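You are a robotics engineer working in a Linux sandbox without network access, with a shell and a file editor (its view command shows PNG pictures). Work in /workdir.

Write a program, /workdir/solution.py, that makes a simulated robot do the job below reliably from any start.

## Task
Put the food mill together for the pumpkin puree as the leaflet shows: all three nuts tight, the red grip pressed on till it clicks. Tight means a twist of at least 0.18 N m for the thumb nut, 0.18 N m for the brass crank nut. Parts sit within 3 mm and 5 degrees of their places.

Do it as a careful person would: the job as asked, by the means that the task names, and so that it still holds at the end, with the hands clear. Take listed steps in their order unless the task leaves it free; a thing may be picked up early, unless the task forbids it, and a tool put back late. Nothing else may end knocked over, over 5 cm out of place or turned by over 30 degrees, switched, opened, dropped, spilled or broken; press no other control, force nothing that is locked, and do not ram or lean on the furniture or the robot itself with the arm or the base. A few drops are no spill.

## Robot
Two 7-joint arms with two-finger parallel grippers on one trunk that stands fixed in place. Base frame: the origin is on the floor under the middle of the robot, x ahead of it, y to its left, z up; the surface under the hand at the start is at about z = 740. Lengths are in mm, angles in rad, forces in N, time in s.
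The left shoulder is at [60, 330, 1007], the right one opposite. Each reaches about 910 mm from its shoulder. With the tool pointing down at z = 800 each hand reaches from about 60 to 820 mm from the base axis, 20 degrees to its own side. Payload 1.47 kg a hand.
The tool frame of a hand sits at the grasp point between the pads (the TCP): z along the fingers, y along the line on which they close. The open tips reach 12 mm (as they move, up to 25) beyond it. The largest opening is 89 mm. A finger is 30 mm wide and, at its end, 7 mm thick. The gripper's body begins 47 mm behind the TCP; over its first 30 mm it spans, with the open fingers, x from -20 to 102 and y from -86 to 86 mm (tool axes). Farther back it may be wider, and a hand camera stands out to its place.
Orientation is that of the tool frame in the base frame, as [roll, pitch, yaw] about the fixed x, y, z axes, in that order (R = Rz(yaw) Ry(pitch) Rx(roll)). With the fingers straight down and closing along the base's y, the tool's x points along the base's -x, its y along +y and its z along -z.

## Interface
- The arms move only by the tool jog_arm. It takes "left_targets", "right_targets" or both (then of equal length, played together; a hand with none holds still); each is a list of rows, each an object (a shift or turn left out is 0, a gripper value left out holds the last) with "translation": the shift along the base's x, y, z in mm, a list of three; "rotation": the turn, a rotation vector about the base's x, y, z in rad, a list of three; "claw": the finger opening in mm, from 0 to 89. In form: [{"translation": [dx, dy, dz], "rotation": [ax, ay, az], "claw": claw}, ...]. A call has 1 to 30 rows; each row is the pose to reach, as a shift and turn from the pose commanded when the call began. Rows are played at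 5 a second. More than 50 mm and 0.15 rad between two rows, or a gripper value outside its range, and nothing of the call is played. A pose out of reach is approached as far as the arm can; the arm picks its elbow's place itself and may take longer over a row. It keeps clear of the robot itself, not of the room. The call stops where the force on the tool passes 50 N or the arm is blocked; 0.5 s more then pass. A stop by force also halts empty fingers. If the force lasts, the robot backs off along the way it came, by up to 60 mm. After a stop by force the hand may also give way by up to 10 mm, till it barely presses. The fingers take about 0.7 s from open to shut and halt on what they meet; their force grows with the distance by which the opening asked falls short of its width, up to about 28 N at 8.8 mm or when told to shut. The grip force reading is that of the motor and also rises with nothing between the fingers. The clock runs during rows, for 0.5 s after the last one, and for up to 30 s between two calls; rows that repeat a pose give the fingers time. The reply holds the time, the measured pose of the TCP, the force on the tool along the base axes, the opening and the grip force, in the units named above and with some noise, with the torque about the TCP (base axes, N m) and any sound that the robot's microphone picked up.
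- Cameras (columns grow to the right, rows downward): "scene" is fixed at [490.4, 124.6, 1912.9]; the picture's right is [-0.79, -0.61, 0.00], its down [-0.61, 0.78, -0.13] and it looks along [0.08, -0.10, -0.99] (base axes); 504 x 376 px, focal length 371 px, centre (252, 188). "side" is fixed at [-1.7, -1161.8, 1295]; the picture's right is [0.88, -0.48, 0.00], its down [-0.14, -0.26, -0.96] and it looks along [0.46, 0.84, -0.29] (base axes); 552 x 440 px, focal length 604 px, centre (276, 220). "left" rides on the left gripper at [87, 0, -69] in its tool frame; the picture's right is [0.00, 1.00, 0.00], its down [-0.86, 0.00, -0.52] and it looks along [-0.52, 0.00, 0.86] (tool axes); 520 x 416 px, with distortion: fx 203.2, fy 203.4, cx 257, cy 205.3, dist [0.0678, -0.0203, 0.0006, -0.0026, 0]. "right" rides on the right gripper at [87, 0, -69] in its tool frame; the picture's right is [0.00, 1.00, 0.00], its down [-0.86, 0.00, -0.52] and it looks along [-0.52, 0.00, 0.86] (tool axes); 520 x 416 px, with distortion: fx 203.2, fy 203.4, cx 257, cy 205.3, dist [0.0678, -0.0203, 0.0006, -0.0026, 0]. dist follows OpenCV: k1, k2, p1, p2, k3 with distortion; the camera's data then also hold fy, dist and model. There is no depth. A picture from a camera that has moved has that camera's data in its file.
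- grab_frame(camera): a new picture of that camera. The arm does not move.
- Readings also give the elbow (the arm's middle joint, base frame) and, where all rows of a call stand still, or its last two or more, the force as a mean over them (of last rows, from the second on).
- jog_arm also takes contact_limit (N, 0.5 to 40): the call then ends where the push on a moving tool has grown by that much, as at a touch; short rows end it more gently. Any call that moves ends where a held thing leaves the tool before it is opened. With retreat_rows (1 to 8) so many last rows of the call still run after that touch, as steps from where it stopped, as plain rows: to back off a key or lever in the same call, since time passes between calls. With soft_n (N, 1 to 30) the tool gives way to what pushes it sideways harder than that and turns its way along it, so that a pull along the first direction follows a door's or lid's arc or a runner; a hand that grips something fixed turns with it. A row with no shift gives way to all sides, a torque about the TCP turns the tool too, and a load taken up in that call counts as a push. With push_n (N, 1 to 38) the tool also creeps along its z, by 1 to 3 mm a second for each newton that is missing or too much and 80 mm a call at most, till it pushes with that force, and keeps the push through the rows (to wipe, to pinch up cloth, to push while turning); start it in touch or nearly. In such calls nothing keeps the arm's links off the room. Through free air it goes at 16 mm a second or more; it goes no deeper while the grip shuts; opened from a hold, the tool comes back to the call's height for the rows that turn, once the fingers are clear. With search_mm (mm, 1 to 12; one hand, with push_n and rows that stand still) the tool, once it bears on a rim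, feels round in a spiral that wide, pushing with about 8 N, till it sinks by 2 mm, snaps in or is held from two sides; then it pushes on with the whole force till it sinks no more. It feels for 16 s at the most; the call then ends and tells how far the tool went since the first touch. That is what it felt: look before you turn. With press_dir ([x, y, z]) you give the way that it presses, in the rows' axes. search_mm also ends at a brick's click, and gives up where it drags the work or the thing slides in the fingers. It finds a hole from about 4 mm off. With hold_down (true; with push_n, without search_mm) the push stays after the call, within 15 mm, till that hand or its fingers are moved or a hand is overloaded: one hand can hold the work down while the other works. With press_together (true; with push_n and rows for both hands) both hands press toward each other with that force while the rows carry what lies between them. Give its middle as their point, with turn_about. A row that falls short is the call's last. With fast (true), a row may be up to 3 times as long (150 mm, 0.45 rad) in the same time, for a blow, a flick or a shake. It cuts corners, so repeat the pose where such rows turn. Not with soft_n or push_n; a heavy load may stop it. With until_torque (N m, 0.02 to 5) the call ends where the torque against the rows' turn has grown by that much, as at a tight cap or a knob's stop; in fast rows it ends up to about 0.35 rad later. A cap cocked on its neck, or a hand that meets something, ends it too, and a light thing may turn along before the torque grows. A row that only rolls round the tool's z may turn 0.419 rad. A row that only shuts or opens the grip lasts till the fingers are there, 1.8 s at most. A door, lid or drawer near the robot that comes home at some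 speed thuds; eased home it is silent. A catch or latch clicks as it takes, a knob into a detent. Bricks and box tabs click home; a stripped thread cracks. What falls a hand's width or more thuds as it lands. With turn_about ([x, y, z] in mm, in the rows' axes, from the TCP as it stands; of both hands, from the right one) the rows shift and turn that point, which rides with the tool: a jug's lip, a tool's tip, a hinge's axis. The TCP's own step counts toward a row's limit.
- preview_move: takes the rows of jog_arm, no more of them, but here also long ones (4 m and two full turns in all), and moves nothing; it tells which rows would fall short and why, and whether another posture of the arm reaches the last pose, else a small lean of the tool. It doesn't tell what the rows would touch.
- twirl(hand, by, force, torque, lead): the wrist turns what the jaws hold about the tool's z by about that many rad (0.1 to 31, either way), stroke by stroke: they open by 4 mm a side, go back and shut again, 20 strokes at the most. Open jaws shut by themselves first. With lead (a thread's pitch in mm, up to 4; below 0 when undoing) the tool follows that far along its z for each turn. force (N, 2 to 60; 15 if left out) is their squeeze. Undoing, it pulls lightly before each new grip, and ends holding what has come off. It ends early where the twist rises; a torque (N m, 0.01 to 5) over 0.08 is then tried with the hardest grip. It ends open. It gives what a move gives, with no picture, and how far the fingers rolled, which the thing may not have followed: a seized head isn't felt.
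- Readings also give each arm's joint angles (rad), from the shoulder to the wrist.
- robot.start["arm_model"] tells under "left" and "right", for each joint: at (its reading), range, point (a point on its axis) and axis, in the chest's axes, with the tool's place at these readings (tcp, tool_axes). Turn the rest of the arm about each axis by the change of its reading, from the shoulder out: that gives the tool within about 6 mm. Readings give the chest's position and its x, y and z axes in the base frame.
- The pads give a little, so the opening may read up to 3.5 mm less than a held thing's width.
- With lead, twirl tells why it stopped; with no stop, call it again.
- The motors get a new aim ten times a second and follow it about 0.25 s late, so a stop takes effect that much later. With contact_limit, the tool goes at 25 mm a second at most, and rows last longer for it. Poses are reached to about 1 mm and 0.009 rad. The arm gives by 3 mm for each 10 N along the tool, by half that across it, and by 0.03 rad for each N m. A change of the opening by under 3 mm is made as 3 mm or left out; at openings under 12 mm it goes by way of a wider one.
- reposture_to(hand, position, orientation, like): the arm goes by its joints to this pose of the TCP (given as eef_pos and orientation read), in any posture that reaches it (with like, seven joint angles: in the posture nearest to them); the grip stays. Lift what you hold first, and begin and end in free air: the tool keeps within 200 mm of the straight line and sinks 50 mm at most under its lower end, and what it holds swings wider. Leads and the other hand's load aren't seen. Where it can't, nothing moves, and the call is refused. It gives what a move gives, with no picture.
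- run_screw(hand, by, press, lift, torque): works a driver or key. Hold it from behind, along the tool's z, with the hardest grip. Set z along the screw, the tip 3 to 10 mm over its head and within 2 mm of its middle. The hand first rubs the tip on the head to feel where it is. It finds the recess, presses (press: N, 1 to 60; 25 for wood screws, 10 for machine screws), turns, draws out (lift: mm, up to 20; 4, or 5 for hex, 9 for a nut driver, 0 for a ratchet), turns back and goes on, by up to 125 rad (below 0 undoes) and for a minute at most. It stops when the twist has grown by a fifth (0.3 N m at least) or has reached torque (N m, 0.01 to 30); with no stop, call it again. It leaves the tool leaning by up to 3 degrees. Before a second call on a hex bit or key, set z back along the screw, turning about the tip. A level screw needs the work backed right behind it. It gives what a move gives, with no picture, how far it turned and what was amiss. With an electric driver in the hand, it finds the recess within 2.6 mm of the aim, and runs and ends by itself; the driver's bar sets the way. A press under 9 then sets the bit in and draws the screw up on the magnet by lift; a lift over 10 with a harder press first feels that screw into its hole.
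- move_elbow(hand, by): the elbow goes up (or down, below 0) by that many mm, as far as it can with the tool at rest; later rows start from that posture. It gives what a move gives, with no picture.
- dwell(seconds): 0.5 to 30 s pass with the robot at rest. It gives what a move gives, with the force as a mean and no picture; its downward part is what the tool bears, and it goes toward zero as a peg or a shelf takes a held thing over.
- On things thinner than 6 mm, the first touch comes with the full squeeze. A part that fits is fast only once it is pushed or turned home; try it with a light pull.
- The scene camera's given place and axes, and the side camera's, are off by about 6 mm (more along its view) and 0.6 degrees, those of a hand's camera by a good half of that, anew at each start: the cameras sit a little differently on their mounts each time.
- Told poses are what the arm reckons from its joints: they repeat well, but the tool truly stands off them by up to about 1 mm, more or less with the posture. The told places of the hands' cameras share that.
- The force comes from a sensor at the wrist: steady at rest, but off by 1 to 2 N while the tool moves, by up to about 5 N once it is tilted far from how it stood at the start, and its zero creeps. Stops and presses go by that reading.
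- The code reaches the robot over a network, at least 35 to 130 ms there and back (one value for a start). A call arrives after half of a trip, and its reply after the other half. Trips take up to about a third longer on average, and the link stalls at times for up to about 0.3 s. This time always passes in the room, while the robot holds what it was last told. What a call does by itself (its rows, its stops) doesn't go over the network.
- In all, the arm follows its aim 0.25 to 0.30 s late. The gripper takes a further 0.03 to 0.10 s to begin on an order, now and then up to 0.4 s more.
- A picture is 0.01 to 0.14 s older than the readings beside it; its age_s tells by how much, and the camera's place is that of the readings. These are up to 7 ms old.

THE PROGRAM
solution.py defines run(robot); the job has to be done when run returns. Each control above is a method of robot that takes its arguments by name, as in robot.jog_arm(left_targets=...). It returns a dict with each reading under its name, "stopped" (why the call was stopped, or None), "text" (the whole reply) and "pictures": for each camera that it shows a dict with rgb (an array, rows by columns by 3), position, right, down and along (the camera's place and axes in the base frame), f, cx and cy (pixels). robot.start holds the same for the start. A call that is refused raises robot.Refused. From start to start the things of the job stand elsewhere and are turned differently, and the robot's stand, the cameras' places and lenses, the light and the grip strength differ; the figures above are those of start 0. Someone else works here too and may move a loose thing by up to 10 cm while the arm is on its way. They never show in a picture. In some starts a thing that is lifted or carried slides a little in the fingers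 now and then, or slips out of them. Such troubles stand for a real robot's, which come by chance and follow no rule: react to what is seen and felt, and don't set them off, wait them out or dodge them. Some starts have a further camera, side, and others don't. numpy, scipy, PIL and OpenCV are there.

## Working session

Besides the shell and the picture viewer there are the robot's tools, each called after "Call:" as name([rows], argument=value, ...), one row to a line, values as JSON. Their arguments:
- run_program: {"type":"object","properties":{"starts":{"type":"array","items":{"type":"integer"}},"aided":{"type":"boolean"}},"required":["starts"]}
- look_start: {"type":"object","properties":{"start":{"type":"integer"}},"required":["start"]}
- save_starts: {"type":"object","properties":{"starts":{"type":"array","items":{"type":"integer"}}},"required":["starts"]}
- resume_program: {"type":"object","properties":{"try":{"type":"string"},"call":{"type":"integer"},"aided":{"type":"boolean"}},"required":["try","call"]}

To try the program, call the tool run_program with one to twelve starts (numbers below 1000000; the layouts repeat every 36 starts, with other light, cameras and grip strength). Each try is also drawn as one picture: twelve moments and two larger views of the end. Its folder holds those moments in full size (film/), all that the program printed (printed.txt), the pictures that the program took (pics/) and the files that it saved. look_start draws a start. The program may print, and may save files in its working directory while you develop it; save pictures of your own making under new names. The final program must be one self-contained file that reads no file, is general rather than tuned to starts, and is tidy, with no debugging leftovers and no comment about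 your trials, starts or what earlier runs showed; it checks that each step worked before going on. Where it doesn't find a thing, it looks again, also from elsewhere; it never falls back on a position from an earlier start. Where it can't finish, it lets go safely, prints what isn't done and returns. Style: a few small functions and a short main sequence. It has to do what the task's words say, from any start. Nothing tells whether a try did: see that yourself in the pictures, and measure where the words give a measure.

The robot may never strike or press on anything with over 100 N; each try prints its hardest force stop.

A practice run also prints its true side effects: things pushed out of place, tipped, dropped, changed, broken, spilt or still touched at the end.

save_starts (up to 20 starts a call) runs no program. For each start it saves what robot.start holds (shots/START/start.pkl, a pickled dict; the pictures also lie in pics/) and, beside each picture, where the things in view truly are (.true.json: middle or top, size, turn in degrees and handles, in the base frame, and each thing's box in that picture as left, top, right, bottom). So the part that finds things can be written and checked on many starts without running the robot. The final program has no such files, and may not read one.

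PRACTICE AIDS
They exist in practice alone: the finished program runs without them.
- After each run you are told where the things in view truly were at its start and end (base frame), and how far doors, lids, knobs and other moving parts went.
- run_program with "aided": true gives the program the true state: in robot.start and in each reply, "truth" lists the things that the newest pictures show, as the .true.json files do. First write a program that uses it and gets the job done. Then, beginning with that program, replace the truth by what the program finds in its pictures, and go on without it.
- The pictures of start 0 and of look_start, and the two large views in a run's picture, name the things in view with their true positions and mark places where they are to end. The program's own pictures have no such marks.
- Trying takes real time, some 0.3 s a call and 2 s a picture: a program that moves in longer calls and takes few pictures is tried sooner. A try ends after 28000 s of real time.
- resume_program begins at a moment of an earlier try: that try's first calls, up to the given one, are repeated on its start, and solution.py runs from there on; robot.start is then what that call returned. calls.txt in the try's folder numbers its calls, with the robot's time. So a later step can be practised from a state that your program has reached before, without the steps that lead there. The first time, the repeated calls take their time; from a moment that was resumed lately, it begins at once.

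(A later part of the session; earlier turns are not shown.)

```bash
cd /workdir; cat src/30_vision.py src/35_search.py
```

```text
# ---------------------------------------------------------------- pictures

class View:
    """A picture from a hand camera."""

    def __init__(self, picture, arm):
        self.lens, self.arm, self.tool = picture, arm, arm.pose
        self.told = shift(*picture['position'])
        self.told[:3, :3] = Rotation.from_matrix(np.c_[picture['right'], picture['down'], picture['along']]).as_matrix()
        self.image = cv2.GaussianBlur(picture['rgb'].astype(np.float32), (0, 0), 0.7)
        self.clear = np.zeros(self.image.shape[:2], np.uint8)
        self.clear[3:int(0.82 * len(self.clear)), 3:-3] = 1
        for block in hand_shape(arm.gap)[:6]:
            corners = self.project(apply(self.tool, block.corners)).astype(np.int32)
            cv2.fillConvexPoly(self.clear, cv2.convexHull(corners), 0)
        self.clear = cv2.erode(self.clear, np.ones((5, 5)))
        self.paints = paints(self.image, self.clear)
        self.dots = cv2.GaussianBlur(np.dstack([20 * self.paints['dotted']] * 3), (0, 0), 1)

    @property
    def camera(self):
        return self.told @ self.arm.camera_error

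    @property
    def eye(self):
        return self.camera[:3, 3]

    def project(self, points):
        x, y, z = np.moveaxis(apply(inv(self.camera), points), -1, 0)
        x, y = x / np.maximum(z, 1), y / np.maximum(z, 1)
        k1, k2, p1, p2 = self.lens.get('dist', (0, 0, 0, 0))[:4]
        r = np.minimum(x * x + y * y, 3)
        radial = 1 + k1 * r + k2 * r * r
        u = x * radial + 2 * p1 * x * y + p2 * (r + 2 * x * x)
        v = y * radial + 2 * p2 * x * y + p1 * (r + 2 * y * y)
        return np.stack([u * self.lens['f'] + self.lens['cx'],
                         v * self.lens.get('fy', self.lens['f']) + self.lens['cy']], -1)

    def blank(self, mask, thing):
        """Clears the pixels of mask that the thing covers."""
        for piece in thing.shape:
            points = apply(thing.pose, piece.edges(apply(inv(thing.pose), self.eye))[:, :3])
            points = points[unit(points - self.eye) @ self.camera[:3, 2] > 0.4]
            if len(points):
                cv2.fillConvexPoly(mask, cv2.convexHull(self.project(points).round().astype(np.int32)), 0)

    def sees(self, points, others):
        """Which points lie in the picture, behind neither the fingers nor other things."""
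        seen = sample(self.clear, self.project(points)[None], cv2.INTER_NEAREST)[0] > 0
        for thing in others:
            toward = thing.place - self.eye
            near = seen & (norm(np.cross(unit(points - self.eye), toward), axis=1) < thing.radius)
            if near.any():
                back = inv(thing.pose)
                seen[near] = ~thing.hides(apply(back, points[near]), apply(back, self.eye))
        return seen


def sample(image, pixels, method=cv2.INTER_LINEAR):
    return cv2.remap(image, pixels.astype(np.float32), None, method)


def ramp(value, low, high):
    return np.clip((value - low) / (high - low), 0, 1)


def dotted(image, clear):
    """Where small dark spots lie close together."""
    light = cv2.GaussianBlur(np.log(image.mean(2) + 15), (0, 0), 0.8)
    xx, xy, yy = (cv2.Sobel(light, -1, *order) for order in ((2, 0), (1, 1), (0, 2)))
    spots = ramp((xx + yy) / 2 - hypot((xx - yy) / 2, xy), 0.07, 0.12) * clear
    return cv2.morphologyEx(spots, cv2.MORPH_CLOSE, cv2.getStructuringElement(cv2.MORPH_ELLIPSE, (19, 19)))


def paints(image, clear):
    """How black, white, red, brass and dotted each pixel looks, from 0 to 1."""
    white = np.median(image[clear > 0], axis=0)
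    r, g, b = np.moveaxis(image * white.mean() / white + 4, -1, 0)
    light = np.maximum(r, g)
    ground = cv2.morphologyEx(cv2.medianBlur(light, 5), cv2.MORPH_CLOSE, np.ones((45, 45)))
    shade = cv2.morphologyEx(cv2.medianBlur(np.minimum(light, 255).astype(np.uint8), 15), cv2.MORPH_OPEN, np.ones((35, 35)))
    grey = ramp(r / b, 1.7, 1.3)
    return {'black': ramp(light / ground, 0.65, 0.45) * grey,
            'white': ramp(light / np.maximum(shade, 1.08 * white.mean()), 1.1, 1.3) * grey,
            'red': ramp(r / g, 1.7, 2.3),
            'brass': ramp(g / b, 1.9, 2.6),
            'dotted': dotted(image, clear)}


def edge_field(image, faint):
    """The edges as complex numbers: at twice the angle of their run, and of size a half where they are so faint."""
    level = cv2.blur(image.mean(2), (5, 5)) + 15
    square = ((np.gradient(image, axis=0) + 1j * np.gradient(image, axis=1)) ** 2).sum(2) / level ** 2
    return -square / (abs(square) + faint ** 2)


def edge_offsets(view, thing, edges, reach):
    """For each model edge point: its pixel, its normal, and the offset and quality of the edge seen there."""
    pixels = view.project(edges[:, :3])
    along = unit(view.project(edges[:, :3] + 0.1 * edges[:, 3:]) - pixels)
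    normal = along[:, ::-1] * (-1, 1)
    steps = np.arange(-reach - 1, reach + 1.1, 0.5)
    across = pixels[:, None] + normal[:, None] * steps[:, None]
    image = view.dots if thing.paint == 'dotted' else view.image
    left, mid, right = (sample(image, across + side * along[:, None], cv2.INTER_CUBIC) for side in (-1, 0, 1))
    profile = (left + mid + right) / 3
    level = profile.mean((1, 2))[:, None] + 15
    slope = norm(profile[:, 2:] - profile[:, :-2], axis=2) / level
    skew = norm(right - left, axis=2)[:, 1:-1] / 2 / level
    quality = np.clip((slope ** 2 - 2 * skew ** 2) / (slope ** 2 + 0.06 ** 2), 0, 1)[:, 1:-1]
    peaks = (slope[:, 1:-1] >= slope[:, :-2]) & (slope[:, 1:-1] > slope[:, 2:])
    merit = peaks * quality * slope[:, 1:-1] ** 0.3 * np.exp(-(steps[2:-2] / reach) ** 2)
    rows, best = np.arange(len(edges)), merit.argmax(1)
    a, b, c = (slope[rows, best + k] for k in range(3))
    offset = steps[best + 2] + 0.25 * np.clip((a - c) / np.minimum(a - 2 * b + c, -1e-6), -1, 1)
    return pixels, normal, offset, (peaks * quality)[rows, best]


def shown_edges(thing, pose, view, others):
    edges = thing.outline(pose, view.eye)
    return edges[view.sees(apply(pose, edges[:, :3]), others)]


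def match(thing, pose, views, others=()):
    """The share of the thing's edges, at this pose, that the views bear out; and how many points that rests on."""
    found = [np.zeros(0)]
    for view in views:
        edges = shown_edges(thing, pose, view, others)
        if len(edges):
            _, _, offset, quality = edge_offsets(view, thing, moved(pose, edges), 2)
            found.append(quality * np.exp(-(offset / 1.1) ** 2))
    found = np.concatenate(found)
    return found.sum() / (len(found) + 10), len(found)


def fit(thing, pose, views, others=(), slack=(20, 20, 20, 1, 1, 1), axes=np.eye(3),
        reaches=(5, 4, 3, 2, 2, 1.5), calibrate=None):
    """Moves a pose till the thing's edges lie on those in the views.

    slack is how far it may shift along and turn about the axes. The camera of the arm
    named by calibrate is corrected along with it.
    """
    stiffness = np.diag(1 / np.r_[slack, [4, 4, 4, 0.01, 0.01, 0.01] if calibrate else []] ** 2)
    total = np.zeros(len(stiffness))
    for step, reach in enumerate(reaches):
        if step % 2 == 0:
            shown = [shown_edges(thing, pose, view, others) for view in views]
        middle = apply(pose, thing.middle)
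        matrix, pull = stiffness.copy(), -stiffness @ total
        for view, edges in zip(views, shown):
            if len(edges) == 0:
                continue
            edges = moved(pose, edges)
            points = edges[:, :3]
            pixels, normal, offset, quality = edge_offsets(view, thing, edges, reach)
            weight = quality * np.maximum(1 - (offset / reach) ** 2, 0) ** 2
            slope = ((view.project(points + 0.01 * np.eye(3)[:, None]) - pixels) * normal).sum(2).T * 100
            columns = [slope @ axes, np.cross(points - middle, slope) @ axes]
            if calibrate:
                own = -view.camera[:3, :3] * (view.arm is calibrate)
                columns += [slope @ own, np.cross(points - view.eye, slope) @ own]
            jacobian = np.hstack(columns)
            matrix += jacobian.T @ (jacobian * weight[:, None])
            pull += jacobian.T @ (weight * offset)
        change = np.linalg.solve(matrix, pull)
        total += change
        pose = shift(*axes @ change[:3]) @ about(middle, turn(*axes @ change[3:6])) @ pose
        if calibrate:
            calibrate.camera_error = calibrate.camera_error @ shift(*change[6:9]) @ turn(*change[9:])
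    return pose




def best_fit(thing, starts, views, others, slack):
    """The best match that a fit from any of these poses comes to, and its pose."""
    poses = [fit(thing, start, views, others, slack) for start in starts]
    return max(((match(thing, pose, views, others)[0], pose) for pose in poses), key=lambda found: found[0])


def likeliest(thing, pose, views, others, changes, count):
    """Of the poses that these changes make of pose, so many whose edges run best along those in the views."""
    total = np.zeros(len(changes))
    for view in views:
        edges = moved(pose, shown_edges(thing, pose, view, others))
        if len(edges):
            edges = edges[::len(edges) // 150 + 1]
            run = unit(view.project(edges[:, :3] + 0.1 * edges[:, 3:]) - view.project(edges[:, :3])) @ (1j, 1)
            field = edge_field(view.image, 0.04) * view.clear
            field = cv2.GaussianBlur(np.dstack([field.real, field.imag]).astype(np.float32), (0, 0), 1)
            total += (sample(field, view.project(apply(changes, edges[:, :3]))) @ (1, -1j) @ run ** 2).real
    return changes[total.argsort()[::-1][:count]] @ pose
# ---------------------------------------------------------------- finding things

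CELL, LAYER = 3.0, 6.0
TABLE_AREA = (230, -540), (980, 640)
LEAFLET_AREA = (680, -800), (960, 300)


class Sweep:
    """The views laid onto level planes, where they agree on the edges that lie at that height."""

    def __init__(self, views, area, others=()):
        self.views, self.layers = views, {}
        self.x, self.y = np.meshgrid(*(np.arange(low, high, CELL) for low, high in zip(*area)), indexing='ij')
        self.clear = [view.clear.copy() for view in views]
        for (view, clear), thing in product(zip(views, self.clear), others):
            view.blank(clear, thing)

    def layer(self, index):
        """Maps of the edges in each of eight directions (in percent), and of the paints, so many layers over the table."""
        if index not in self.layers:
            points = np.dstack([self.x, self.y, 0 * self.x + TABLE + index * LAYER])
            edges, paint, total = 0, {}, 0.15
            for view, clear in zip(self.views, self.clear):
                pixels = view.project(points).astype(np.float32)
                weight = sample(clear, pixels, cv2.INTER_NEAREST) * (300 / norm(points - view.eye, axis=2)) ** 3
                edges = edges + weight * edge_field(sample(view.image, pixels), 0.12)
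                paint = {k: paint.get(k, 0) + weight * sample(v, pixels) for k, v in view.paints.items()}
                total = total + weight
            edges = [np.pad((100 * edges / total * np.exp(-1j * a)).real.round().astype(np.int8), 80) for a in around(8)]
            self.layers[index] = edges, {k: np.float32(v / total) for k, v in paint.items()}
        return self.layers[index]

    def response(self, thing, pose):
        """How well the thing, at this pose about the origin, fits when moved over each cell."""
        edges = moved(pose, thing.outline(pose, (TABLE + 350) * UP))
        edges = edges[(abs(edges[:, 5]) < 0.9) & (edges[:, 2] < TABLE + 135)]
        edges = edges[::len(edges) // 100 + 1]
        rows, columns = self.x.shape
        total = np.zeros_like(self.x, np.int16)
        for x, y, z, dx, dy, _ in edges:
            i, j = 80 + round(x / CELL), 80 + round(y / CELL)
            maps = self.layer(round((z - TABLE) / LAYER))[0]
            total += maps[round(arctan2(dy, dx) * 8 / pi) % 8][i:i + rows, j:j + columns]
        total = total / np.float32(100 * len(edges))
        if thing.paint:
            paint = self.layer(round((np.percentile(edges[:, 2], 70) - TABLE) / LAYER))[1][thing.paint]
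            if thing.paint == 'dotted':
                return cv2.blur(paint, (33, 33))
            total = (total + 0.3) * np.minimum(2 * cv2.blur(paint, (5, 5)), 1)
        return total

    def clutter(self, points, floor):
        """For each set of points, how strongly the edges of things that rise over the floor show under it."""
        first = int((floor - TABLE) / LAYER + 1.4)
        strength = np.max([self.layer(first + k)[0] for k in range(3)], (0, 1)) / 100
        cells = (points[..., :2] - (self.x[0, 0], self.y[0, 0])) / CELL + 80.5
        i, j = np.moveaxis(np.clip(cells, 0, np.array(strength.shape) - 1).astype(int), -1, 0)
        return np.sqrt((strength[i, j] ** 4).mean(-1))

    def guesses(self, thing, tip, count, others, wrong):
        """The likeliest poses of the thing at this tip, at different places that other things leave free."""
        rises = (0, 7, 14) if thing in PARTS else (0,)
        poses = [shift(z=rise) @ rest(thing, attitude) for attitude in attitudes(thing, [tip]) for rise in rises]
        best, which = np.zeros_like(self.x), np.zeros(self.x.shape, int)
        for index, pose in enumerate(poses):
            response = self.response(thing, pose)
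            which[response > best] = index
            best = np.maximum(best, response)
        for x, y, _ in wrong:
            best[hypot(self.x - x, self.y - y) < 25] = 0
        while count and best.max() > 0.05:
            cell = np.unravel_index(best.argmax(), best.shape)
            best[hypot(self.x - self.x[cell], self.y - self.y[cell]) < 15] = 0
            pose = shift(self.x[cell], self.y[cell]) @ poses[which[cell]]
            if not taken(thing, pose, others):
                count -= 1
                yield pose


def taken(thing, pose, others):
    """Whether the thing at this pose would be where one of the others is."""
    middle = apply(pose, thing.middle)
    return any(norm(middle - other.place) < 300 if thing in LEAFLETS and other in LEAFLETS
               else any(piece.contains(apply(inv(other.pose), [middle]), 8)[0] for piece in other.shape)
               for other in others)


def on_table(thing, pose):
    """The pose, raised as far as it takes to keep the thing out of the table."""
    return shift(z=max(TABLE - apply(pose, thing.points)[:, 2].min(), 0)) @ pose


def rest(thing, attitude):
    """The thing in this attitude on the table, with its middle over the origin."""
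    return on_table(thing, attitude @ shift(*-np.array(thing.middle)))


def attitudes(thing, tips):
    for tip, yaw in product(radians(tips), thing.yaws):
        for toward in around(int(max(1, np.sqrt(abs(sin(tip))) * (6 + thing.radius / 4 + 4 * abs(sin(tip)))))):
            yield turn(z=toward) @ turn(y=tip) @ turn(z=yaw - toward)


def best_views(thing, pose, views, others, count=4):
    """The views that show most of the thing, from nearest."""
    points = apply(pose, thing.points[::len(thing.points) // 40 + 1])
    worth = [view.sees(points, others).mean() ** 2 / norm(view.eye - points.mean(0)) for view in views]
    return [views[i] for i in np.argsort(worth)[::-1][:count] if worth[i] > 0.3 * max(worth)]


def paint_contrast(thing, pose, view):
    """How much more of the thing's paint shows within its outline than just round it."""
    area = np.zeros_like(view.clear)
    cv2.fillConvexPoly(area, cv2.convexHull(view.project(apply(pose, thing.points)).round().astype(np.int32)), 1)
    ring = cv2.dilate(area, np.ones((11, 11))) - cv2.dilate(area, np.ones((5, 5)))
    within, outside = (cv2.mean(view.paints[thing.paint], mask * view.clear)[0] for mask in (area, ring))
    return within - 1.6 * outside


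def score(thing, pose, views, others):
    """From 0 to 1, how sure the views make it that the thing lies at this pose."""
    lowest = apply(pose, thing.points)[:, 2].min() - TABLE
    if not views or not -9 < lowest < 25 or taken(thing, pose, others):
        return 0
    share = match(thing, pose, views, others)[0]
    if thing.paint:
        contrast = np.mean([paint_contrast(thing, pose, view) for view in views])
        share *= np.clip(contrast / {'white': 0.12, 'brass': 0.25}.get(thing.paint, 0.5), 0, 1)
    if thing is CRANK:      # the bright top of its pin tells one end from the other
        top = apply(pose, [(PIN, 0, 25)])
        share *= 1 - 0.3 * np.mean([sample(view.paints['black'], view.project(top)[None]) for view in views])
    return share


def lookalikes(thing, pose):
    """Other poses at the same place that are easily taken for this one."""
    if thing is CRANK:
        return [pose @ about(thing.middle, turn(z=yaw) @ turn(y=dip)) for yaw, dip in product((0, pi), (-0.25, 0, 0.25))]
    if thing is PADDLE:
        return [pose @ shift(z=CLIMB * yaw) @ turn(z=yaw) for yaw in radians((-60, -40, -20, 20, 40, 60))]
    return [shift(*apply(pose, thing.middle)) @ attitude @ shift(*-np.array(thing.middle))
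            for attitude in attitudes(thing, thing.tips) if thing.radius < 30]


def find(thing, sweep, others, count=6, slack=(20, 20, 6, 0.4, 0.4, 0.4), wrong=()):
    """The best score that any pose of the thing gets in the sweep's views, and that pose."""
    def refine(pose):
        views = best_views(thing, pose, sweep.views, others)
        pose = fit(thing, pose, views, others, slack)
        return score(thing, pose, views, others), pose

    guesses = [pose for tip in thing.tips for pose in sweep.guesses(thing, tip, count, others, wrong)]
    best = max(map(refine, guesses), key=lambda found: found[0], default=(0, None))
    if best[0] > 0.1:
        best = max([best, *map(refine, lookalikes(thing, best[1]))], key=lambda found: found[0])
    return best
```

```bash
cd /workdir; cat src/40_arm.py
```

```text
# ---------------------------------------------------------------- arms

REACH = 646                         # from the shoulder to the wrist joint
FOLD = 1.0                          # with the wrist bent up further, the robot picks a posture of its own
GIVE = np.array([0.5, 0.5, 0.7])    # how far the tool gives way for each newton


def hand_pose(place, yaw, lean=0.0):
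    """The tool at place, with its camera toward yaw and its fingers leaning that way from straight down."""
    return shift(*place) @ turn(z=yaw) @ turn(y=-lean) @ DOWN


@lru_cache
def hand_points(gap):
    """Points on the pads, and points on the rest of the hand."""
    skins = [block.skin(step) for block, step in zip(hand_shape(gap), (8, 8, 11, 11, 14, 14, 14, 14, 20, 25))]
    return np.vstack(skins[:2]), np.vstack(skins[2:])


def known(*but):
    return [thing for thing in THINGS if thing.pose is not None and thing not in but]


class Ground:
    """A map of the heights of things, and of further points, widened by each of three margins."""
    MARGINS = 2, 6, 14

    def __init__(self, things, points=np.zeros((1, 3))):
        self.maps = self.highest(np.vstack([points, *[apply(thing.pose, thing.points) for thing in things]]))

    def highest(self, points):
        heights = np.zeros((700, 1000), np.float32)
        np.maximum.at(heights, self.cells(points), points[:, 2])
        return [cv2.dilate(heights, cv2.getStructuringElement(cv2.MORPH_ELLIPSE, (m + 1, m + 1))) + m / 2
                for m in self.MARGINS]

    @staticmethod
    def cells(points):
        return (np.clip(points[..., 0] / 2 + 0.5, 0, 699).astype(int),
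                np.clip(points[..., 1] / 2 + 500.5, 0, 999).astype(int))

    def overlaps(self, points):
        """For each margin, how far the points would have to rise to be clear."""
        cells = self.cells(points)
        return [(heights[cells] - points[..., 2]).max(-1) for heights in self.maps]


class Undercut(Ground):
    """Such a map in which there is room under the flare and the handle of the bowl."""

    def __init__(self, things):
        super().__init__(things)
        points = [apply(thing.pose, thing.points) * (1, 1, -(thing is BOWL or thing.mounted)) for thing in things]
        self.roofs = [2000 - depths for depths in self.highest(np.vstack(points) + 2000 * UP)]

    def overlaps(self, points):
        cells, z = self.cells(points), points[..., 2]
        return [((heights[cells] - z) * (z > roofs[cells])).max(-1) for heights, roofs in zip(self.maps, self.roofs)]

    def overhangs(self, points):
        roofs = self.roofs[1][self.cells(points)]
        return ((points[:, 2] < roofs) & (roofs < TABLE + 200)).any()


class Arm:
    """An arm with its hand and camera.

    load is the part in its fingers, held that part's pose in the tool, and origin the pose that it was taken from.
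    """

    def __init__(self, robot, side):
        self.robot, self.side = robot, side
        self.model = {name: np.array(value) for name, value in robot.start['arm_model'][side].items()}
        self.chest = shift(*robot.start['chest position'])
        self.shoulder = apply(self.chest, self.model['point'][0])
        self.roll_sense = -np.sign(self.model['axis'][6] @ self.model['tool_axes'][2])
        self.home = hand_pose((310, self.shoulder[1], 1060), 0)
        self.wall = abs(self.shoulder[1]) + 150     # the y that it keeps short of; at first no more than it needs
        self.camera_error = self.held = self.origin = np.eye(4)
        self.load = self.other = None
        self.steadying = False
        self.read(robot.start)
        self.rest = self.wrench

    def read(self, reply):
        def reading(name):
            return np.array(reply[f'{self.side}_{name}'])
        self.pose = shift(*reading('eef_pos'))
        self.pose[:3, :3] = Rotation.from_euler('xyz', reading('orientation')).as_matrix()
        self.gap, self.joints = float(reading('finger_gap')), reading('joint angles')
        self.wrench, self.text = np.r_[reading('wrist_force'), reading('torque')], reply['text']
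        if self.load:
            self.load.pose = self.pose @ self.held
            if self.gap < HOLDS[self.load].width - 5:
                part, self.load.pose, self.load = self.load, None, None
                raise Failed(f'the {part.name} slipped out of the fingers')

    @property
    def strain(self):
        """The force and torque on the tool, beyond what it last read in free air."""
        return self.wrench - self.rest

    @property
    def yielded(self):
        """How far the tool has given way to that force."""
        return np.clip(GIVE * self.strain[:3], -5, (5, 5, 20))

    def look(self):
        return View(self.robot.grab_frame(camera=self.side)['pictures'][self.side], self)

    def forward(self, joints):
        """The tool's pose and the elbow's place at these joint angles."""
        model, links = self.model, [self.chest]
        for point, axis, change in zip(model['point'], model['axis'], joints - model['at']):
            links.append(links[-1] @ about(point, turn(*axis * change)))
        tool = shift(*model['tcp'])
        tool[:3, :3] = model['tool_axes'].T
        return links[-1] @ tool, apply(links[4], model['point'][3])

    def posture(self, pose):
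        """Joint angles for a tool pose, with the elbow up and away from the wall."""
        def misses(joints):
            tool, elbow = self.forward(joints)
            return np.r_[(tool - pose)[:3, 3], 300 * rotation_vector(tool @ inv(pose)),
                         3 * joints[2], joints[4], 0.1 * max(elbow[1] + 175 - self.wall, 0)]
        outward = self.outward(pose)
        roll = np.clip(wrap(twist(pose @ DOWN) - outward), -3, 3)
        usual = outward * self.model['axis'][0, 2], 0.1, 0, 2, 0, 1.2 - tilt(pose @ DOWN), self.roll_sense * roll
        low, high = self.model['range'].T
        return min((least_squares(misses, np.clip(start, low, high), bounds=(low, high), ftol=1e-4)
                    for start in (usual, [*self.joints[:6], usual[6]])), key=lambda result: result.cost).x

    def wrist(self, poses):
        """Where the wrist joint is with the tool at these poses."""
        along = poses[..., :3, 2]
        behind = poses[..., :3, 3] - 247 * along
        inward = self.shoulder - behind
        return behind + 76 * unit(inward - along * (inward * along).sum(-1, keepdims=True))

    def stretch(self, poses):
        return norm(self.wrist(poses) - self.shoulder, axis=-1)

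    def fold(self, poses):
        """About how far the wrist is bent up with the tool at these poses and the elbow high."""
        lean, (x, y, z) = tilt(poses @ DOWN), (poses[:, :3, 3] - 247 * poses[:, :3, 2] - self.shoulder).T
        wrist = hypot(x, y) + 1j * z - 76 * np.exp(1j * lean)
        return lean - 1.35 - np.angle(wrist) + np.arccos(np.minimum(abs(wrist) / 702 + 49 / abs(wrist), 1))

    def room(self, poses, body):
        """How far the wrist, and points that ride with the tool, keep off the wall."""
        return self.wall - np.maximum(apply(poses, body)[..., 1].max(-1), self.wrist(poses)[..., 1] + 100)

    def outward(self, poses):
        return heading(poses[..., :3, 3] - self.shoulder)

    def coordinates(self, pose, roll=0.0):
        """Place, lean and yaw of a tool pose, with the yaw counted as the wrist would roll to it."""
        near = self.outward(pose) + roll
        yaw = near + wrap(twist(pose @ DOWN) - near)
        return np.r_[pose[:3, 3], rotation_vector(pose @ DOWN @ turn(z=-yaw))[:2], yaw]

    def way_to(self, target, step=45):
        """Poses from here to the target, a row apart."""
        a, b = self.coordinates(self.pose, self.roll_sense * self.joints[6]), self.coordinates(target)
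        count = 1 + int(max(norm((b - a)[:3]) / step, (norm((b - a)[3:5]) + abs(b - a)[5]) / 0.14))
        return [shift(*c[:3]) @ turn(*c[3:5]) @ turn(z=c[5]) @ DOWN for c in np.linspace(a, b, count + 1)[1:]]

    def play(self, poses, claws=None, **options):
        """Plays tool poses as rows, with one finger opening or one for each; tells why it stopped, if it did."""
        claws = np.broadcast_to(claws, len(poses))
        for first in range(0, len(poses), 30):
            rows = [{'translation': (pose - self.pose)[:3, 3].tolist(),
                     'rotation': rotation_vector(pose @ inv(self.pose)).tolist(),
                     **({} if claw is None else {'claw': float(claw)})}
                    for pose, claw in zip(poses[first:first + 30], claws[first:])]
            try:
                reply = self.robot.jog_arm(**{f'{self.side}_targets': rows}, **options)
            except self.robot.Refused as reason:
                raise Failed(f'a move of the {self.side} hand was refused ({reason})')
            self.read(reply)
            if reply['stopped']:
                return reply['stopped']

    def follow(self, poses, claw=None):
        """Moves through free air; a second go makes up for a start at which the tool had given way."""
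        stopped = self.play([*poses, poses[-1]], claw)
        if not stopped and not self.is_at(poses[-1]):
            stopped = self.play([*self.way_to(poses[-1]), poses[-1]])
        self.confirm(poses[-1], stopped)

    def is_at(self, target):
        miss = inv(target) @ self.pose
        return norm(miss[:3, 3]) < 4 and norm(rotation_vector(miss)) < 0.04

    def confirm(self, target, stopped):
        if not self.is_at(target):
            raise Failed(f'the {self.side} hand fell short ({stopped or "out of reach"})')
        self.rest = self.wrench

    def feel(self, target):
        """Moves slowly toward the target; tells whether it touched something on the way."""
        step = 2 if norm((target - self.pose)[:3, 3]) < 25 else 3.5
        return bool(self.play([*self.way_to(target, step), target], contact_limit=4))

    def rise(self, height):
        self.follow(self.way_to(shift(z=height) @ self.pose, 15))

    def back_out(self, body):
        """Takes points that ride with the tool out from under the bowl, by the shortest free and level way."""
        ground = Undercut(known(self.load))
        if not ground.overhangs(apply(self.pose, body)):
            return
        for reach, way in product(range(10, 100, 10), around(16)):
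            moves = np.array([shift(r * cos(way), r * sin(way)) for r in range(10, reach + 1, 10)])
            poses = shift(z=5) @ moves @ self.pose
            if not (ground.overhangs(apply(poses[-1], body)) or ground.overlaps(apply(poses, body))[0].max() > 0
                    or self.stretch(poses[-1]) > REACH):
                self.origin = moves[-1] @ self.origin
                return self.follow(poses)

    def travel(self, target, claw=None):
        """Moves up, over all things and down to the target, once the other arm has made room."""
        if target is not self.home and not self.other.steadying:
            self.other.park()
        load = [apply(self.held, self.load.points[::5])] if self.load else []
        body = np.vstack([*hand_points(20), *hand_points(round(max(self.gap, 20))), *load])
        ground = Ground(known(self.load), apply(self.other.pose, hand_points(89)[1]))

        def lack(poses):
            points = apply(poses, body)
            return np.maximum(ground.overlaps(points)[-1], TABLE + 70 - points[..., 2].min(1))

        if self.pose[2, 3] < TABLE + 110:
            self.back_out(body)
        way = np.array([self.pose, *self.way_to(target)])
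        heights = way[:, 2, 3] + np.maximum(lack(way) + 25, 0)
        for index, pose in enumerate(way):
            pose[2, 3] = min(heights[:index + 3].max(), heights[max(index - 2, 0):].max())
            while self.stretch(pose) > REACH + 2:
                pose[:2, 3] += 2 * unit(self.shoulder[:2] - pose[:2, 3])
            if 0 < index < len(way) - 1:
                pose[1, 3] -= max(20 - self.room(pose, body), 0)
        if norm(way[0] - self.pose) > 3:
            self.follow(self.way_to(way[0]))
        self.swing(way[1:], lambda poses: (lack(poses) + 10, 12 - self.room(poses, body)))
        if norm((target - self.pose)[:3, 3]) > 3 or abs((claw or self.gap) - self.gap) > 2:
            self.follow(self.way_to(target), claw)

    def swing(self, way, dangers):
        """Goes by the joints to the end of the way; by stages, or else by rows, where it would stray into danger."""
        joints = self.posture(way[-1])
        tools, elbows = map(np.array, zip(*map(self.forward, np.linspace(self.joints, joints, 15))))
        strays = joints[5] < -FOLD or any(
            danger.max() > max(0, danger[0], danger[-1]) + 1 for danger in (*dangers(tools), elbows[:, 1] + 150 - self.wall))
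        if strays and len(way) > 1:
            self.swing(way[:len(way) // 2], dangers)
            self.swing(way[len(way) // 2:], dangers)
        elif strays or not self.reposture(way[-1], joints):
            self.follow([pose for start, end in zip([self.pose, *way], way) for pose in bridge(start, end)])

    def reposture(self, target, joints):
        """Goes by the joints to the target; tells whether the robot agreed to that."""
        try:
            reply = self.robot.reposture_to(hand=self.side, position=target[:3, 3].tolist(), like=joints.tolist(),
                                            orientation=Rotation.from_matrix(target[:3, :3]).as_euler('xyz').tolist())
        except self.robot.Refused:
            return False
        self.read(reply)
        self.confirm(target, reply['stopped'])
        return True

    def park(self):
        if norm((self.pose - self.home)[:3, 3]) > 20:
            self.travel(self.home)

    def shut_on(self, width):
        """Shuts the fingers; tells whether they met something of that width."""
        self.play([self.pose] * 2, 0)
        return -4.5 < self.gap - width < 2.5

    def let_go(self, more=18, ease=None):
        """Eases off the force on the tool, by a known shift or as far as it has yielded; then opens the fingers by so much."""
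        self.load, self.steadying, claw = None, False, min(self.gap + more, 89)
        self.play([shift(*ease or self.yielded) @ self.pose] * 4, [None, None, claw, claw])


def bridge(start, end):
    """The pose end, after as many others as it takes to cover the distance to it in rows."""
    back = (start - end)[:3, 3]
    count = 1 + int(norm(back) / 48)
    return [shift(*back * k / count) @ end for k in range(count - 1, -1, -1)]
```

```bash
cd /workdir; cat src/50_plan.py src/60_look.py
```

```text
# ---------------------------------------------------------------- planning

@dataclass
class Hold:
    """The ways to grip a part."""
    width: float
    zone: tuple                     # the stretch of its z that the pads are to bear on
    levels: tuple                   # how high over its bottom the fingers may end
    pitches: range                  # how far the fingers may lean off its z, in degrees
    spins: tuple = tuple(around(24))
    offsets: tuple = (0,)           # along its x
    twins: tuple = (np.eye(4),)     # the ways round that serve alike

    @property
    def opening(self):
        return round(self.width + 18)

    @property
    def tips(self):
        """Where the open fingers end, in the tool's frame."""
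        return [(0, side * self.opening / 2, fingertip(self.opening)) for side in (-1, 1)]

    @property
    def spare(self):
        """How far short of a grasp the fingers may stop."""
        return np.clip(self.zone[1] - self.levels[0] - 4, 2.2, 7)

    def grasp(self, level, pitch, spin=0.0, offset=0.0):
        """A tool pose in the part's frame."""
        hand = hand_pose((offset, 0, 0), spin, radians(pitch)) @ shift(z=9 - fingertip(self.width))
        return shift(z=level - self.lowest(hand, round(self.width))) @ hand

    @staticmethod
    def lowest(hand, gap):
        return min(apply(hand, pad.corners)[:, 2].min() for pad in hand_shape(gap)[:2])

    def grasps(self, pose, floor):
        """The grasps of the part at this pose that keep off the floor, and how poorly each of them bears."""
        for twin, level, pitch, spin, offset in product(self.twins, self.levels, self.pitches, self.spins, self.offsets):
            hand = pose @ twin @ self.grasp(level, pitch, spin, offset)
            up = UP - hand[:3, 1] * hand[2, 1]
            if hand[2, 2] > 0 or up[2] < 0.3:
                continue
            lowest = min(self.lowest(hand, gap) for gap in (round(self.width), self.opening))
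            grasp = inv(pose) @ shift(*up / up[2] * max(floor + 0.8 - lowest, 0)) @ hand
            x, _, z = apply(inv(grasp) @ twin, np.linspace((offset, 0, self.zone[0]), (offset, 0, self.zone[1]), 20)).T
            bears = np.mean((abs(x) < 14) & (abs(fingertip(self.width) - 12.5 - z) < 12))
            poorly = max(1 - bears * max(np.ptp(self.zone) / 9, 1), 0)
            if poorly < 0.6:
                yield grasp, 2 * poorly + 0.004 * abs(offset - self.offsets[0])


@dataclass
class Seat:
    """Where a part goes."""
    host: Thing
    x: float                        # along the host's x
    height: float                   # of its bottom over the table
    entry: float                    # how far above that it first meets the mill
    spins: tuple = tuple(around(24))
    travel: float = 0               # how far it goes down when it is fastened
    rock: float = 0                 # how far it has to be rocked to pass the shoulder of the shaft

    @property
    def home(self):
        return shift(z=-self.travel) @ self.pose

    @property
    def pose(self):
        base = (BOWL if self.host is PADDLE and BAR.mounted else self.host).pose        # the bar centres the shaft
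        x, y, _ = apply(base, (self.x, 0, TABLE + self.height + self.entry - base[2, 3]))
        return shift(x, y, TABLE + self.height) @ turn(z=twist(self.host.pose))


NUT_HOLD = Hold(25.2, (5, 15), (2.5, -1), range(-120, 121, 8))
PIN_HOLD = Hold(8, (12, 25), (13,), range(48, 81, 8), offsets=(PIN,))
HOLDS = {DISC: Hold(18, (5, 21), (10, 6), range(-24, 25, 8)),
         PADDLE: Hold(11.6, (62, 87), (62,), range(-24, 49, 8)),
         SLEEVE: Hold(22, (20, 47), (28, 18), range(-88, 89, 8), twins=(np.eye(4), shift(z=47) @ DOWN)),
         BAR: Hold(28, (0, 6), (0.8,), range(-15, 16, 5), (0, pi), (0, -20, 20, -40, 40)),
         CRANK: Hold(24, (0, 10), (2,), range(-24, 25, 8), (0, pi), (30, 18, 42, 6, 54)),
         GRIP: Hold(27.6, (28, 38), (20,), range(-120, 121, 8)),
         **dict.fromkeys((*THUMB_NUTS, BRASS_NUT), NUT_HOLD)}
SEATS = {DISC: Seat(BOWL, 0, 33, 0),
         PADDLE: Seat(DISC, 0, 36.3, 18, (0,)),
         SLEEVE: Seat(PADDLE, 0, 66, 78, rock=0.12),
         BAR: Seat(BOWL, 0, 113.4, 31, (0, pi), rock=0.18),
         THUMB_NUTS[0]: Seat(BOWL, STUD, 126.8, 5, travel=6.8),
         THUMB_NUTS[1]: Seat(BOWL, -STUD, 126.8, 5, travel=6.8),
         CRANK: Seat(PADDLE, 0, 123.5, 21, (0,)),
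         BRASS_NUT: Seat(PADDLE, 0, 139, 5, travel=5.5),
         GRIP: Seat(CRANK, PIN, 135, 13.5, travel=1.5)}
APPROACH = shift(z=-55)
NOTCH = 0.133           # the turn between the poses of an arc


def effort(arm, poses, ground, gap, rise=0.0):
    """How awkward each tool pose is; infinite where it or the pose so much above is out of reach, or it hits something."""
    lean, outward = tilt(poses @ DOWN), arm.outward(poses)
    roll = abs(wrap(twist(poses @ DOWN) - outward))
    sideways = sin(lean) * sin(heading(poses[:, :3, 2]) - outward)
    stretch = np.maximum(arm.stretch(poses), arm.stretch(shift(z=rise) @ poses))
    cost = (0.3 * lean + 0.6 * lean ** 2 + 0.4 * sideways ** 2 + 0.03 * roll ** 2 + np.maximum(-poses[:, 2, 0], 0)
            + 0.2 * stretch / REACH + 0.03 * np.maximum(stretch + 8 - REACH, 0)
            + np.maximum(-arm.wrist(poses)[:, 1] / arm.shoulder[1], 0) + 6 * np.maximum(arm.fold(poses) + 0.1 - FOLD, 0))
    able = ((stretch < REACH) & (roll < 2.45) & (lean < 1.55) & (norm(arm.wrist(poses)[:, :2], axis=1) > 230)
            & (poses[:, 1, 3] / arm.shoulder[1] > -0.7))
    if able.any():
        pads, rest = (apply(poses[able], points) for points in hand_points(gap))
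        wrist = (poses[able, :3, 3] - 247 * poses[able, :3, 2] - np.outer(45 + 76 * sin(lean[able]), UP))[:, None]
        rest = np.hstack([rest, wrist + [(x, y, 0) for x, y in product((-25, 0, 25), repeat=2)]])
        hits, close, near = (overlap > 0 for overlap in ground.overlaps(np.hstack([pads, rest])))
        low = rest[:, len(hand_points(gap)[1]) // 8:, 2].min(1) - TABLE
        room = np.minimum(low - 10, arm.room(poses[able], hand_points(gap)[1]))
        cost[able] += np.where(hits | (room < 8), np.inf, close + 0.3 * near + np.maximum(1 - room / 40, 0))
    return np.where(able, cost, np.inf)


def plan_carry(arms, part, start, goals, rise, sweep, avoid=()):
    """The cheapest way to take the part from start to one of the goals: its cost, the arm, the grasp and the goal.

    Grasps with a fingertip near one of the places in avoid are shunned.
    """
    hold, ground, undercut, best = HOLDS[part], Ground(known(part)), Undercut(known(part)), (np.inf,)
    floor = max(apply(start, part.points)[:, 2].min(), TABLE)
    grasps, costs = map(np.array, zip(*hold.grasps(start, floor)))
    hands, goals = start @ grasps, np.concatenate([goals @ twin for twin in hold.twins])
    costs += sweep.clutter(apply(hands, hand_points(hold.opening)[0]), floor)
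    costs += sum(2 * np.exp(-(norm(apply(hands, hold.tips) - place, axis=2).min(1) / 10) ** 2) for place in avoid)
    for arm in arms:
        picks = costs + np.maximum(effort(arm, hands, undercut, hold.opening, 40),
                                   effort(arm, hands @ APPROACH, ground, hold.opening, 40))
        for index in picks.argsort():
            if picks[index] >= best[0]:
                break
            ends = goals @ grasps[index]
            totals = (picks[index] + effort(arm, ends, ground, hold.opening, rise)
                      + 0.02 * np.maximum(arm.stretch(ends) + 25 + 100 * SEATS[part].rock - REACH, 0))
            if totals.min() < best[0]:
                best = totals.min(), arm, grasps[index], goals[totals.argmin()]
    return best


def stopovers(part, sweep):
    """For each way that the part can stand or lie, its poses on a free spot of the table that both arms reach."""
    ground, seat = Ground(known(part)), SEATS[part]
    standing = [] if part is GRIP else [turn(z=twist(seat.pose))]
    lying = [turn(z=toward) @ turn(y=radians(tip)) for tip in part.tips if tip > 80 for toward in around(8)]
    spots = np.array([shift(x, y) for x, y in product(range(420, 561, 15), range(-180, 181, 15))])
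    room = np.array([(r * cos(a), r * sin(a), TABLE) for r in range(0, 50, 4) for a in around(48)])
    for attitude in standing + lying:
        covered = apply(spots, np.vstack([room, apply(rest(part, attitude), part.points[::4])]) * (1, 1, 0) + TABLE * UP)
        costs = (10 * (ground.overlaps(covered)[-1] > 0) + sweep.clutter(covered, TABLE)
                 + norm(spots[:, :2, 3] - (470, 0), axis=1) / 1500)
        if costs.min() < 10:
            yield np.array([spots[costs.argmin()] @ rest(part, attitude @ turn(z=spin)) for spin in seat.spins])


def turning_arc(arm, nut, ground):
    """The best run of free tool poses that grip the nut and go clockwise round it; and its worth."""
    base, best = shift(*SEATS[nut].home[:3, 3]), (0, None)
    for pitch in range(0, 33, 8):
        poses = np.array([base @ NUT_HOLD.grasp(3.5, pitch, arm.outward(base) + a) for a in np.arange(2.39, -2.4, -NOTCH)])
        blocked = effort(arm, poses, ground, NUT_HOLD.opening, 35) > 1.5
        for run in np.split(np.arange(len(poses)), np.flatnonzero(np.diff(blocked)) + 1):
            worth = np.sqrt(len(run)) * (1.3 if pitch == 0 else 1 - pitch / 100)
            if not blocked[run[0]] and len(run) > 4 and worth > best[0]:
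                best = worth, poses[run]
    return best


def plan_steadying(arms):
    """Which arm holds the crank by its pin, with which grasp, and the arc on which the other one turns the brass nut."""
    hands = np.array([CRANK.pose @ grasp for grasp, _ in PIN_HOLD.grasps(CRANK.pose, TABLE)])
    ground, best = Ground(known()), (-np.inf,)
    for arm in arms:
        costs = np.maximum(*(effort(arm, hands @ back, ground, 30, 40) for back in (np.eye(4), APPROACH)))
        fair = costs < costs.min() + 1.5
        for hand, cost in zip(hands[fair], costs[fair]):
            body = apply(hand, np.vstack([block.skin(5) for block in hand_shape(30)]))
            worth, arc = turning_arc(arm.other, BRASS_NUT, Ground(known(BRASS_NUT), body + (0, 0, 6)))
            if worth and min(worth, 5) - cost > best[0]:
                best = min(worth, 5) - cost, arm, inv(CRANK.pose) @ hand, arc
    return best[1:]
# ---------------------------------------------------------------- looking round

FLAT = (20, 20, 0.01, 1e-5, 1e-5, 0.3)
NUDGES = np.array([shift(x, y) @ turn(z=yaw / 50) for x, y, yaw in product(range(-18, 19, 2), range(-18, 19, 2), range(-8, 9))])
TURNS = np.array([turn(z=yaw) for yaw in around(240)])


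def nearest(arms, place):
    return min(arms, key=lambda arm: norm(arm.shoulder - place))


def overview(arms, attempt=0):
    """Views of the whole table, from other places at each attempt."""
    views = []
    for arm in arms:
        for x, y in (400, 300), (670, 320), (680, 150), (480, 70):
            place = np.array([x + 25 * sin(2 * attempt), (y - 40 * sin(attempt) ** 2) * np.sign(arm.shoulder[1]), 1000])
            arm.travel(hand_pose(place, 0, 0.3 + x / 3000), 89)
            views.append(arm.look())
    return views


def close_views(arm, place, way=0, low=False):
    """Two views from above of what lies at this place, set apart across this heading."""
    views, height = [], 820 if low else max([930] + [thing.place[2] + 75 for thing in known() if thing.mounted])
    sides = place[:2] - (70, 0) + np.outer((-1, 1), (-sin(way), cos(way))) * (50 if low else 80)
    for x, y in sorted(sides, key=lambda side: norm(side - arm.pose[:2, 3])):
        ahead = np.clip(x, 400, 750)
        pose = hand_pose((ahead, min(y, arm.wall - 135), height), 0, np.clip(0.45 + (x - ahead) / 280, 0, 0.75))
        lack = Ground(known()).overlaps(apply(pose, np.vstack(hand_points(89))))[-1]
        arm.travel(shift(z=max(lack + 15, 0)) @ pose, 89)
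        views.append(arm.look())
    return views


def calibrate(arm):
    """Corrects the arm's camera, and the bowl's pose, by three views of the bowl."""
    toward = (BOWL.place - arm.shoulder)[:2]
    place, views, results = (*arm.shoulder[:2] + toward * min(1, 640 / norm(toward)), 965), [], []
    for roll in -1.7, 0, 1.7:
        arm.travel(hand_pose(place, heading(toward) + roll), 89)
        views.append(arm.look())
    for depth in range(-10, 11, 5):
        arm.camera_error = shift(z=depth)
        pose = fit(BOWL, BOWL.pose, views, slack=FLAT, reaches=(10, 8, 6, 5, 4, 3, 2, 2), calibrate=arm)
        results.append((match(BOWL, pose, views)[0], pose, arm.camera_error))
    share, BOWL.pose, arm.camera_error = max(results, key=lambda result: result[0])
    return share > 0.45


def find_wall(views):
    """The y of the wall on the left: its foot is a dark line all along the table."""
    x, y = np.meshgrid(np.arange(420, 950, 6), np.arange(400, 900, 3))
    dips, across = [], np.ones((21, 1))
    for view in views:
        pixels = view.project(np.dstack([x, y, 0 * x + TABLE]))
        light = np.log(sample(view.image.mean(2), pixels) + 15)
        seen = cv2.erode(sample(view.clear, pixels, cv2.INTER_NEAREST), across)
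        dips.append(np.ma.masked_where(seen == 0, cv2.morphologyEx(light, cv2.MORPH_BLACKHAT, across)))
    dips = np.ma.hstack(dips)
    darkness = np.ma.median(dips, axis=1).filled(0) * (dips.count(1) > 40)
    return y[darkness.argmax(), 0] if darkness.max() > 0.15 else None


def find_fixtures(arms):
    """Finds the wall, the bowl and the leaflets and corrects the cameras; gives the views of the table."""
    for attempt in range(3):
        views, BOWL.pose = overview(arms, attempt), None
        share, BOWL.pose = find(BOWL, Sweep(views, TABLE_AREA), [], 3, FLAT)
        if share and all(calibrate(arm) for arm in arms[::-1]):
            break
    else:
        raise Failed('the bowl was not found')
    wall = find_wall([view for view in views if view.eye[1] > 0])
    for arm in arms:
        arm.wall = wall or arm.wall
    for leaflet in LEAFLETS:
        share, pose = find(leaflet, Sweep(views, LEAFLET_AREA, known()), known(), 2, FLAT)
        leaflet.pose = pose if share > 0.35 else None
    return views


def find_parts(views, first=None, wrong=()):
    """Finds all loose parts anew, beginning with first, which is not at any of the wrong places."""
    loose = sorted((part for part in PARTS if not part.mounted), key=lambda part: part is not first)
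    sweep = Sweep(views, TABLE_AREA, known(*loose))
    for part in loose:
        part.pose = None
    for part in loose:
        share, pose = find(part, sweep, known(), 12 if part in (PADDLE, SLEEVE, first) else 5,
                           wrong=wrong if part is first else ())
        part.pose = pose if share > (0.05 if part is first else 0.2) else None


def find_near(part, place, reach, views):
    return find(part, Sweep(views, (place[:2] - reach, place[:2] + reach), known()), known())


def settle(part, views):
    """Sets the part's pose upright or lying, if it is nearly so and the views agree with that about as well."""
    others, lean = known(part), tilt(part.pose)
    tip = radians(part.tips[-1]) if lean > 1 else 0
    if abs(tip - lean) < 0.55:
        pose = about(part.place, turn(*unit(np.cross(UP, part.pose[:3, 2])) * (tip - lean))) @ part.pose
        lowered = shift(z=TABLE - apply(pose, part.points)[:, 2].min()) @ pose
        share, pose = best_fit(part, [pose, lowered], views, others, (5, 5, 5, 1e-4, 1e-4, 0.2))
        if share > match(part, part.pose, views, others)[0] - 0.04:
            part.pose = pose
    part.pose = on_table(part, part.pose)


def locate(arms, part):
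    """Finds a loose part from close by, searching the table again where it is not there; gives the close views."""
    wrong = []
    for attempt in range(5):
        if part.pose is None:
            find_parts(overview(arms, attempt + 1), part, wrong)
        if part.pose is not None:
            place, part.pose = part.place, None
            arm = nearest(arms, place)
            views = close_views(arm, place, attempt)
            share, pose = find_near(part, place, 125, views)
            if HOLDS[part] is NUT_HOLD and share > 0.15 and (share < 0.45 or tilt(pose) > 0.15):
                views += close_views(arm, pose[:3, 3], heading(pose[:3, 2]), low=True)      # its collar shows edge-on
                share, pose = find_near(part, pose[:3, 3], 30, views)
            if share > 0.34 - 0.03 * attempt:
                part.pose = pose
                settle(part, views)
                return views
            if share < 0.2:
                wrong.append(place)
    raise Failed(f'the {part.name} was not found')


def move(thing, pose):
    """Gives the thing a new pose, and takes its riders along."""
    change = pose @ inv(thing.pose)
    for member in thing, *thing.riders:
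        member.pose = change @ member.pose


def locate_mill(arms):
    """Finds the bowl again, in case it was moved; gives close views of it."""
    for attempt in range(4):
        views = close_views(nearest(arms, BOWL.place), BOWL.place, attempt)
        if refit_mill(views, 0.45 - 0.04 * attempt):
            return views
        share, pose = find(BOWL, Sweep(overview(arms, attempt), TABLE_AREA), [], 3, FLAT)
        if share > 0.2:
            move(BOWL, pose)
    raise Failed('the bowl was not found')


def refit_mill(views, least=0.3):
    """Updates the mill's pose, which may have been nudged; tells whether the views bear it out."""
    others = known(BOWL, *BOWL.riders)
    if match(BOWL, BOWL.pose, views, others)[1] < 100:
        return True
    starts = likeliest(BOWL, BOWL.pose, views, others, about(BOWL.pose[:3, 3], NUDGES), 3)
    share, pose = best_fit(BOWL, [BOWL.pose, *starts], views, others, (3, 3, 0.01, 1e-5, 1e-5, 0.03))
    if share > least:
        move(BOWL, pose)
    return share > least


def refit_part(part, views):
    """Updates the pose of a part in the mill, which may have turned, dipped or gone down; tells whether it shows there."""
    seat, dips = SEATS[part], (0, 0.1) if part is CRANK and not BRASS_NUT.done else (0,)
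    starts = [part.pose] if part is PADDLE else [shift(z=-down) @ seat.pose for down in {0, seat.travel}]
    if part is CRANK or part is PADDLE and len(views) > 1:
        level = shift(*seat.pose[:3, 3]) @ turn(z=twist(part.pose))
        for dip in dips:
            starts += [level @ turn(y=dip), *likeliest(part, level @ turn(y=dip), views, (), about(level[:3, 3], TURNS), 3)]
    share, pose = best_fit(part, starts, views, known(part, *part.riders), (1, 1, 0.4 + seat.travel / 5, 0.01, 0.01, 0.02))
    if share < (0.35 if part is CRANK else 0.25):
        return False
    move(part, pose)
    return True


def inspect(arm, *parts):
    """Takes a look to update the poses of the mill and of these parts in it."""
    view = arm.look()
    if not refit_mill([view]):
        raise Failed('the bowl is not where it was')
    for part in parts:
        if not refit_part(part, [view]):
            raise Failed(f'the {part.name} is not in its place')


def refit_load(arm, view):
    """Updates how the part lies in the fingers, where it may have slid or swung, and takes it out of the view."""
    part, pads, results = arm.load, arm.pose @ shift(z=15), []
    for index, (slide, swing) in enumerate([(0, 0), *product((0, 4, 8), (0, -0.2, 0.2))]):
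        start = shift(z=-slide) @ pads @ turn(y=swing) @ inv(pads) @ part.pose
        slack = (2, 0.7, 1, 0.03, 0.1, 0.03) if index else (2, 0.7, 0.4, 0.015, 0.015, 0.03)
        pose = fit(part, start, [view], slack=slack, axes=arm.pose[:3, :3], reaches=(6, 5, 4, 3, 2, 2))
        results.append((match(part, pose, [view])[0] - 0.06 * bool(index), pose))
    part.pose = max(results, key=lambda result: result[0])[1]
    arm.held = inv(arm.pose) @ part.pose
    view.blank(view.clear, part)
```

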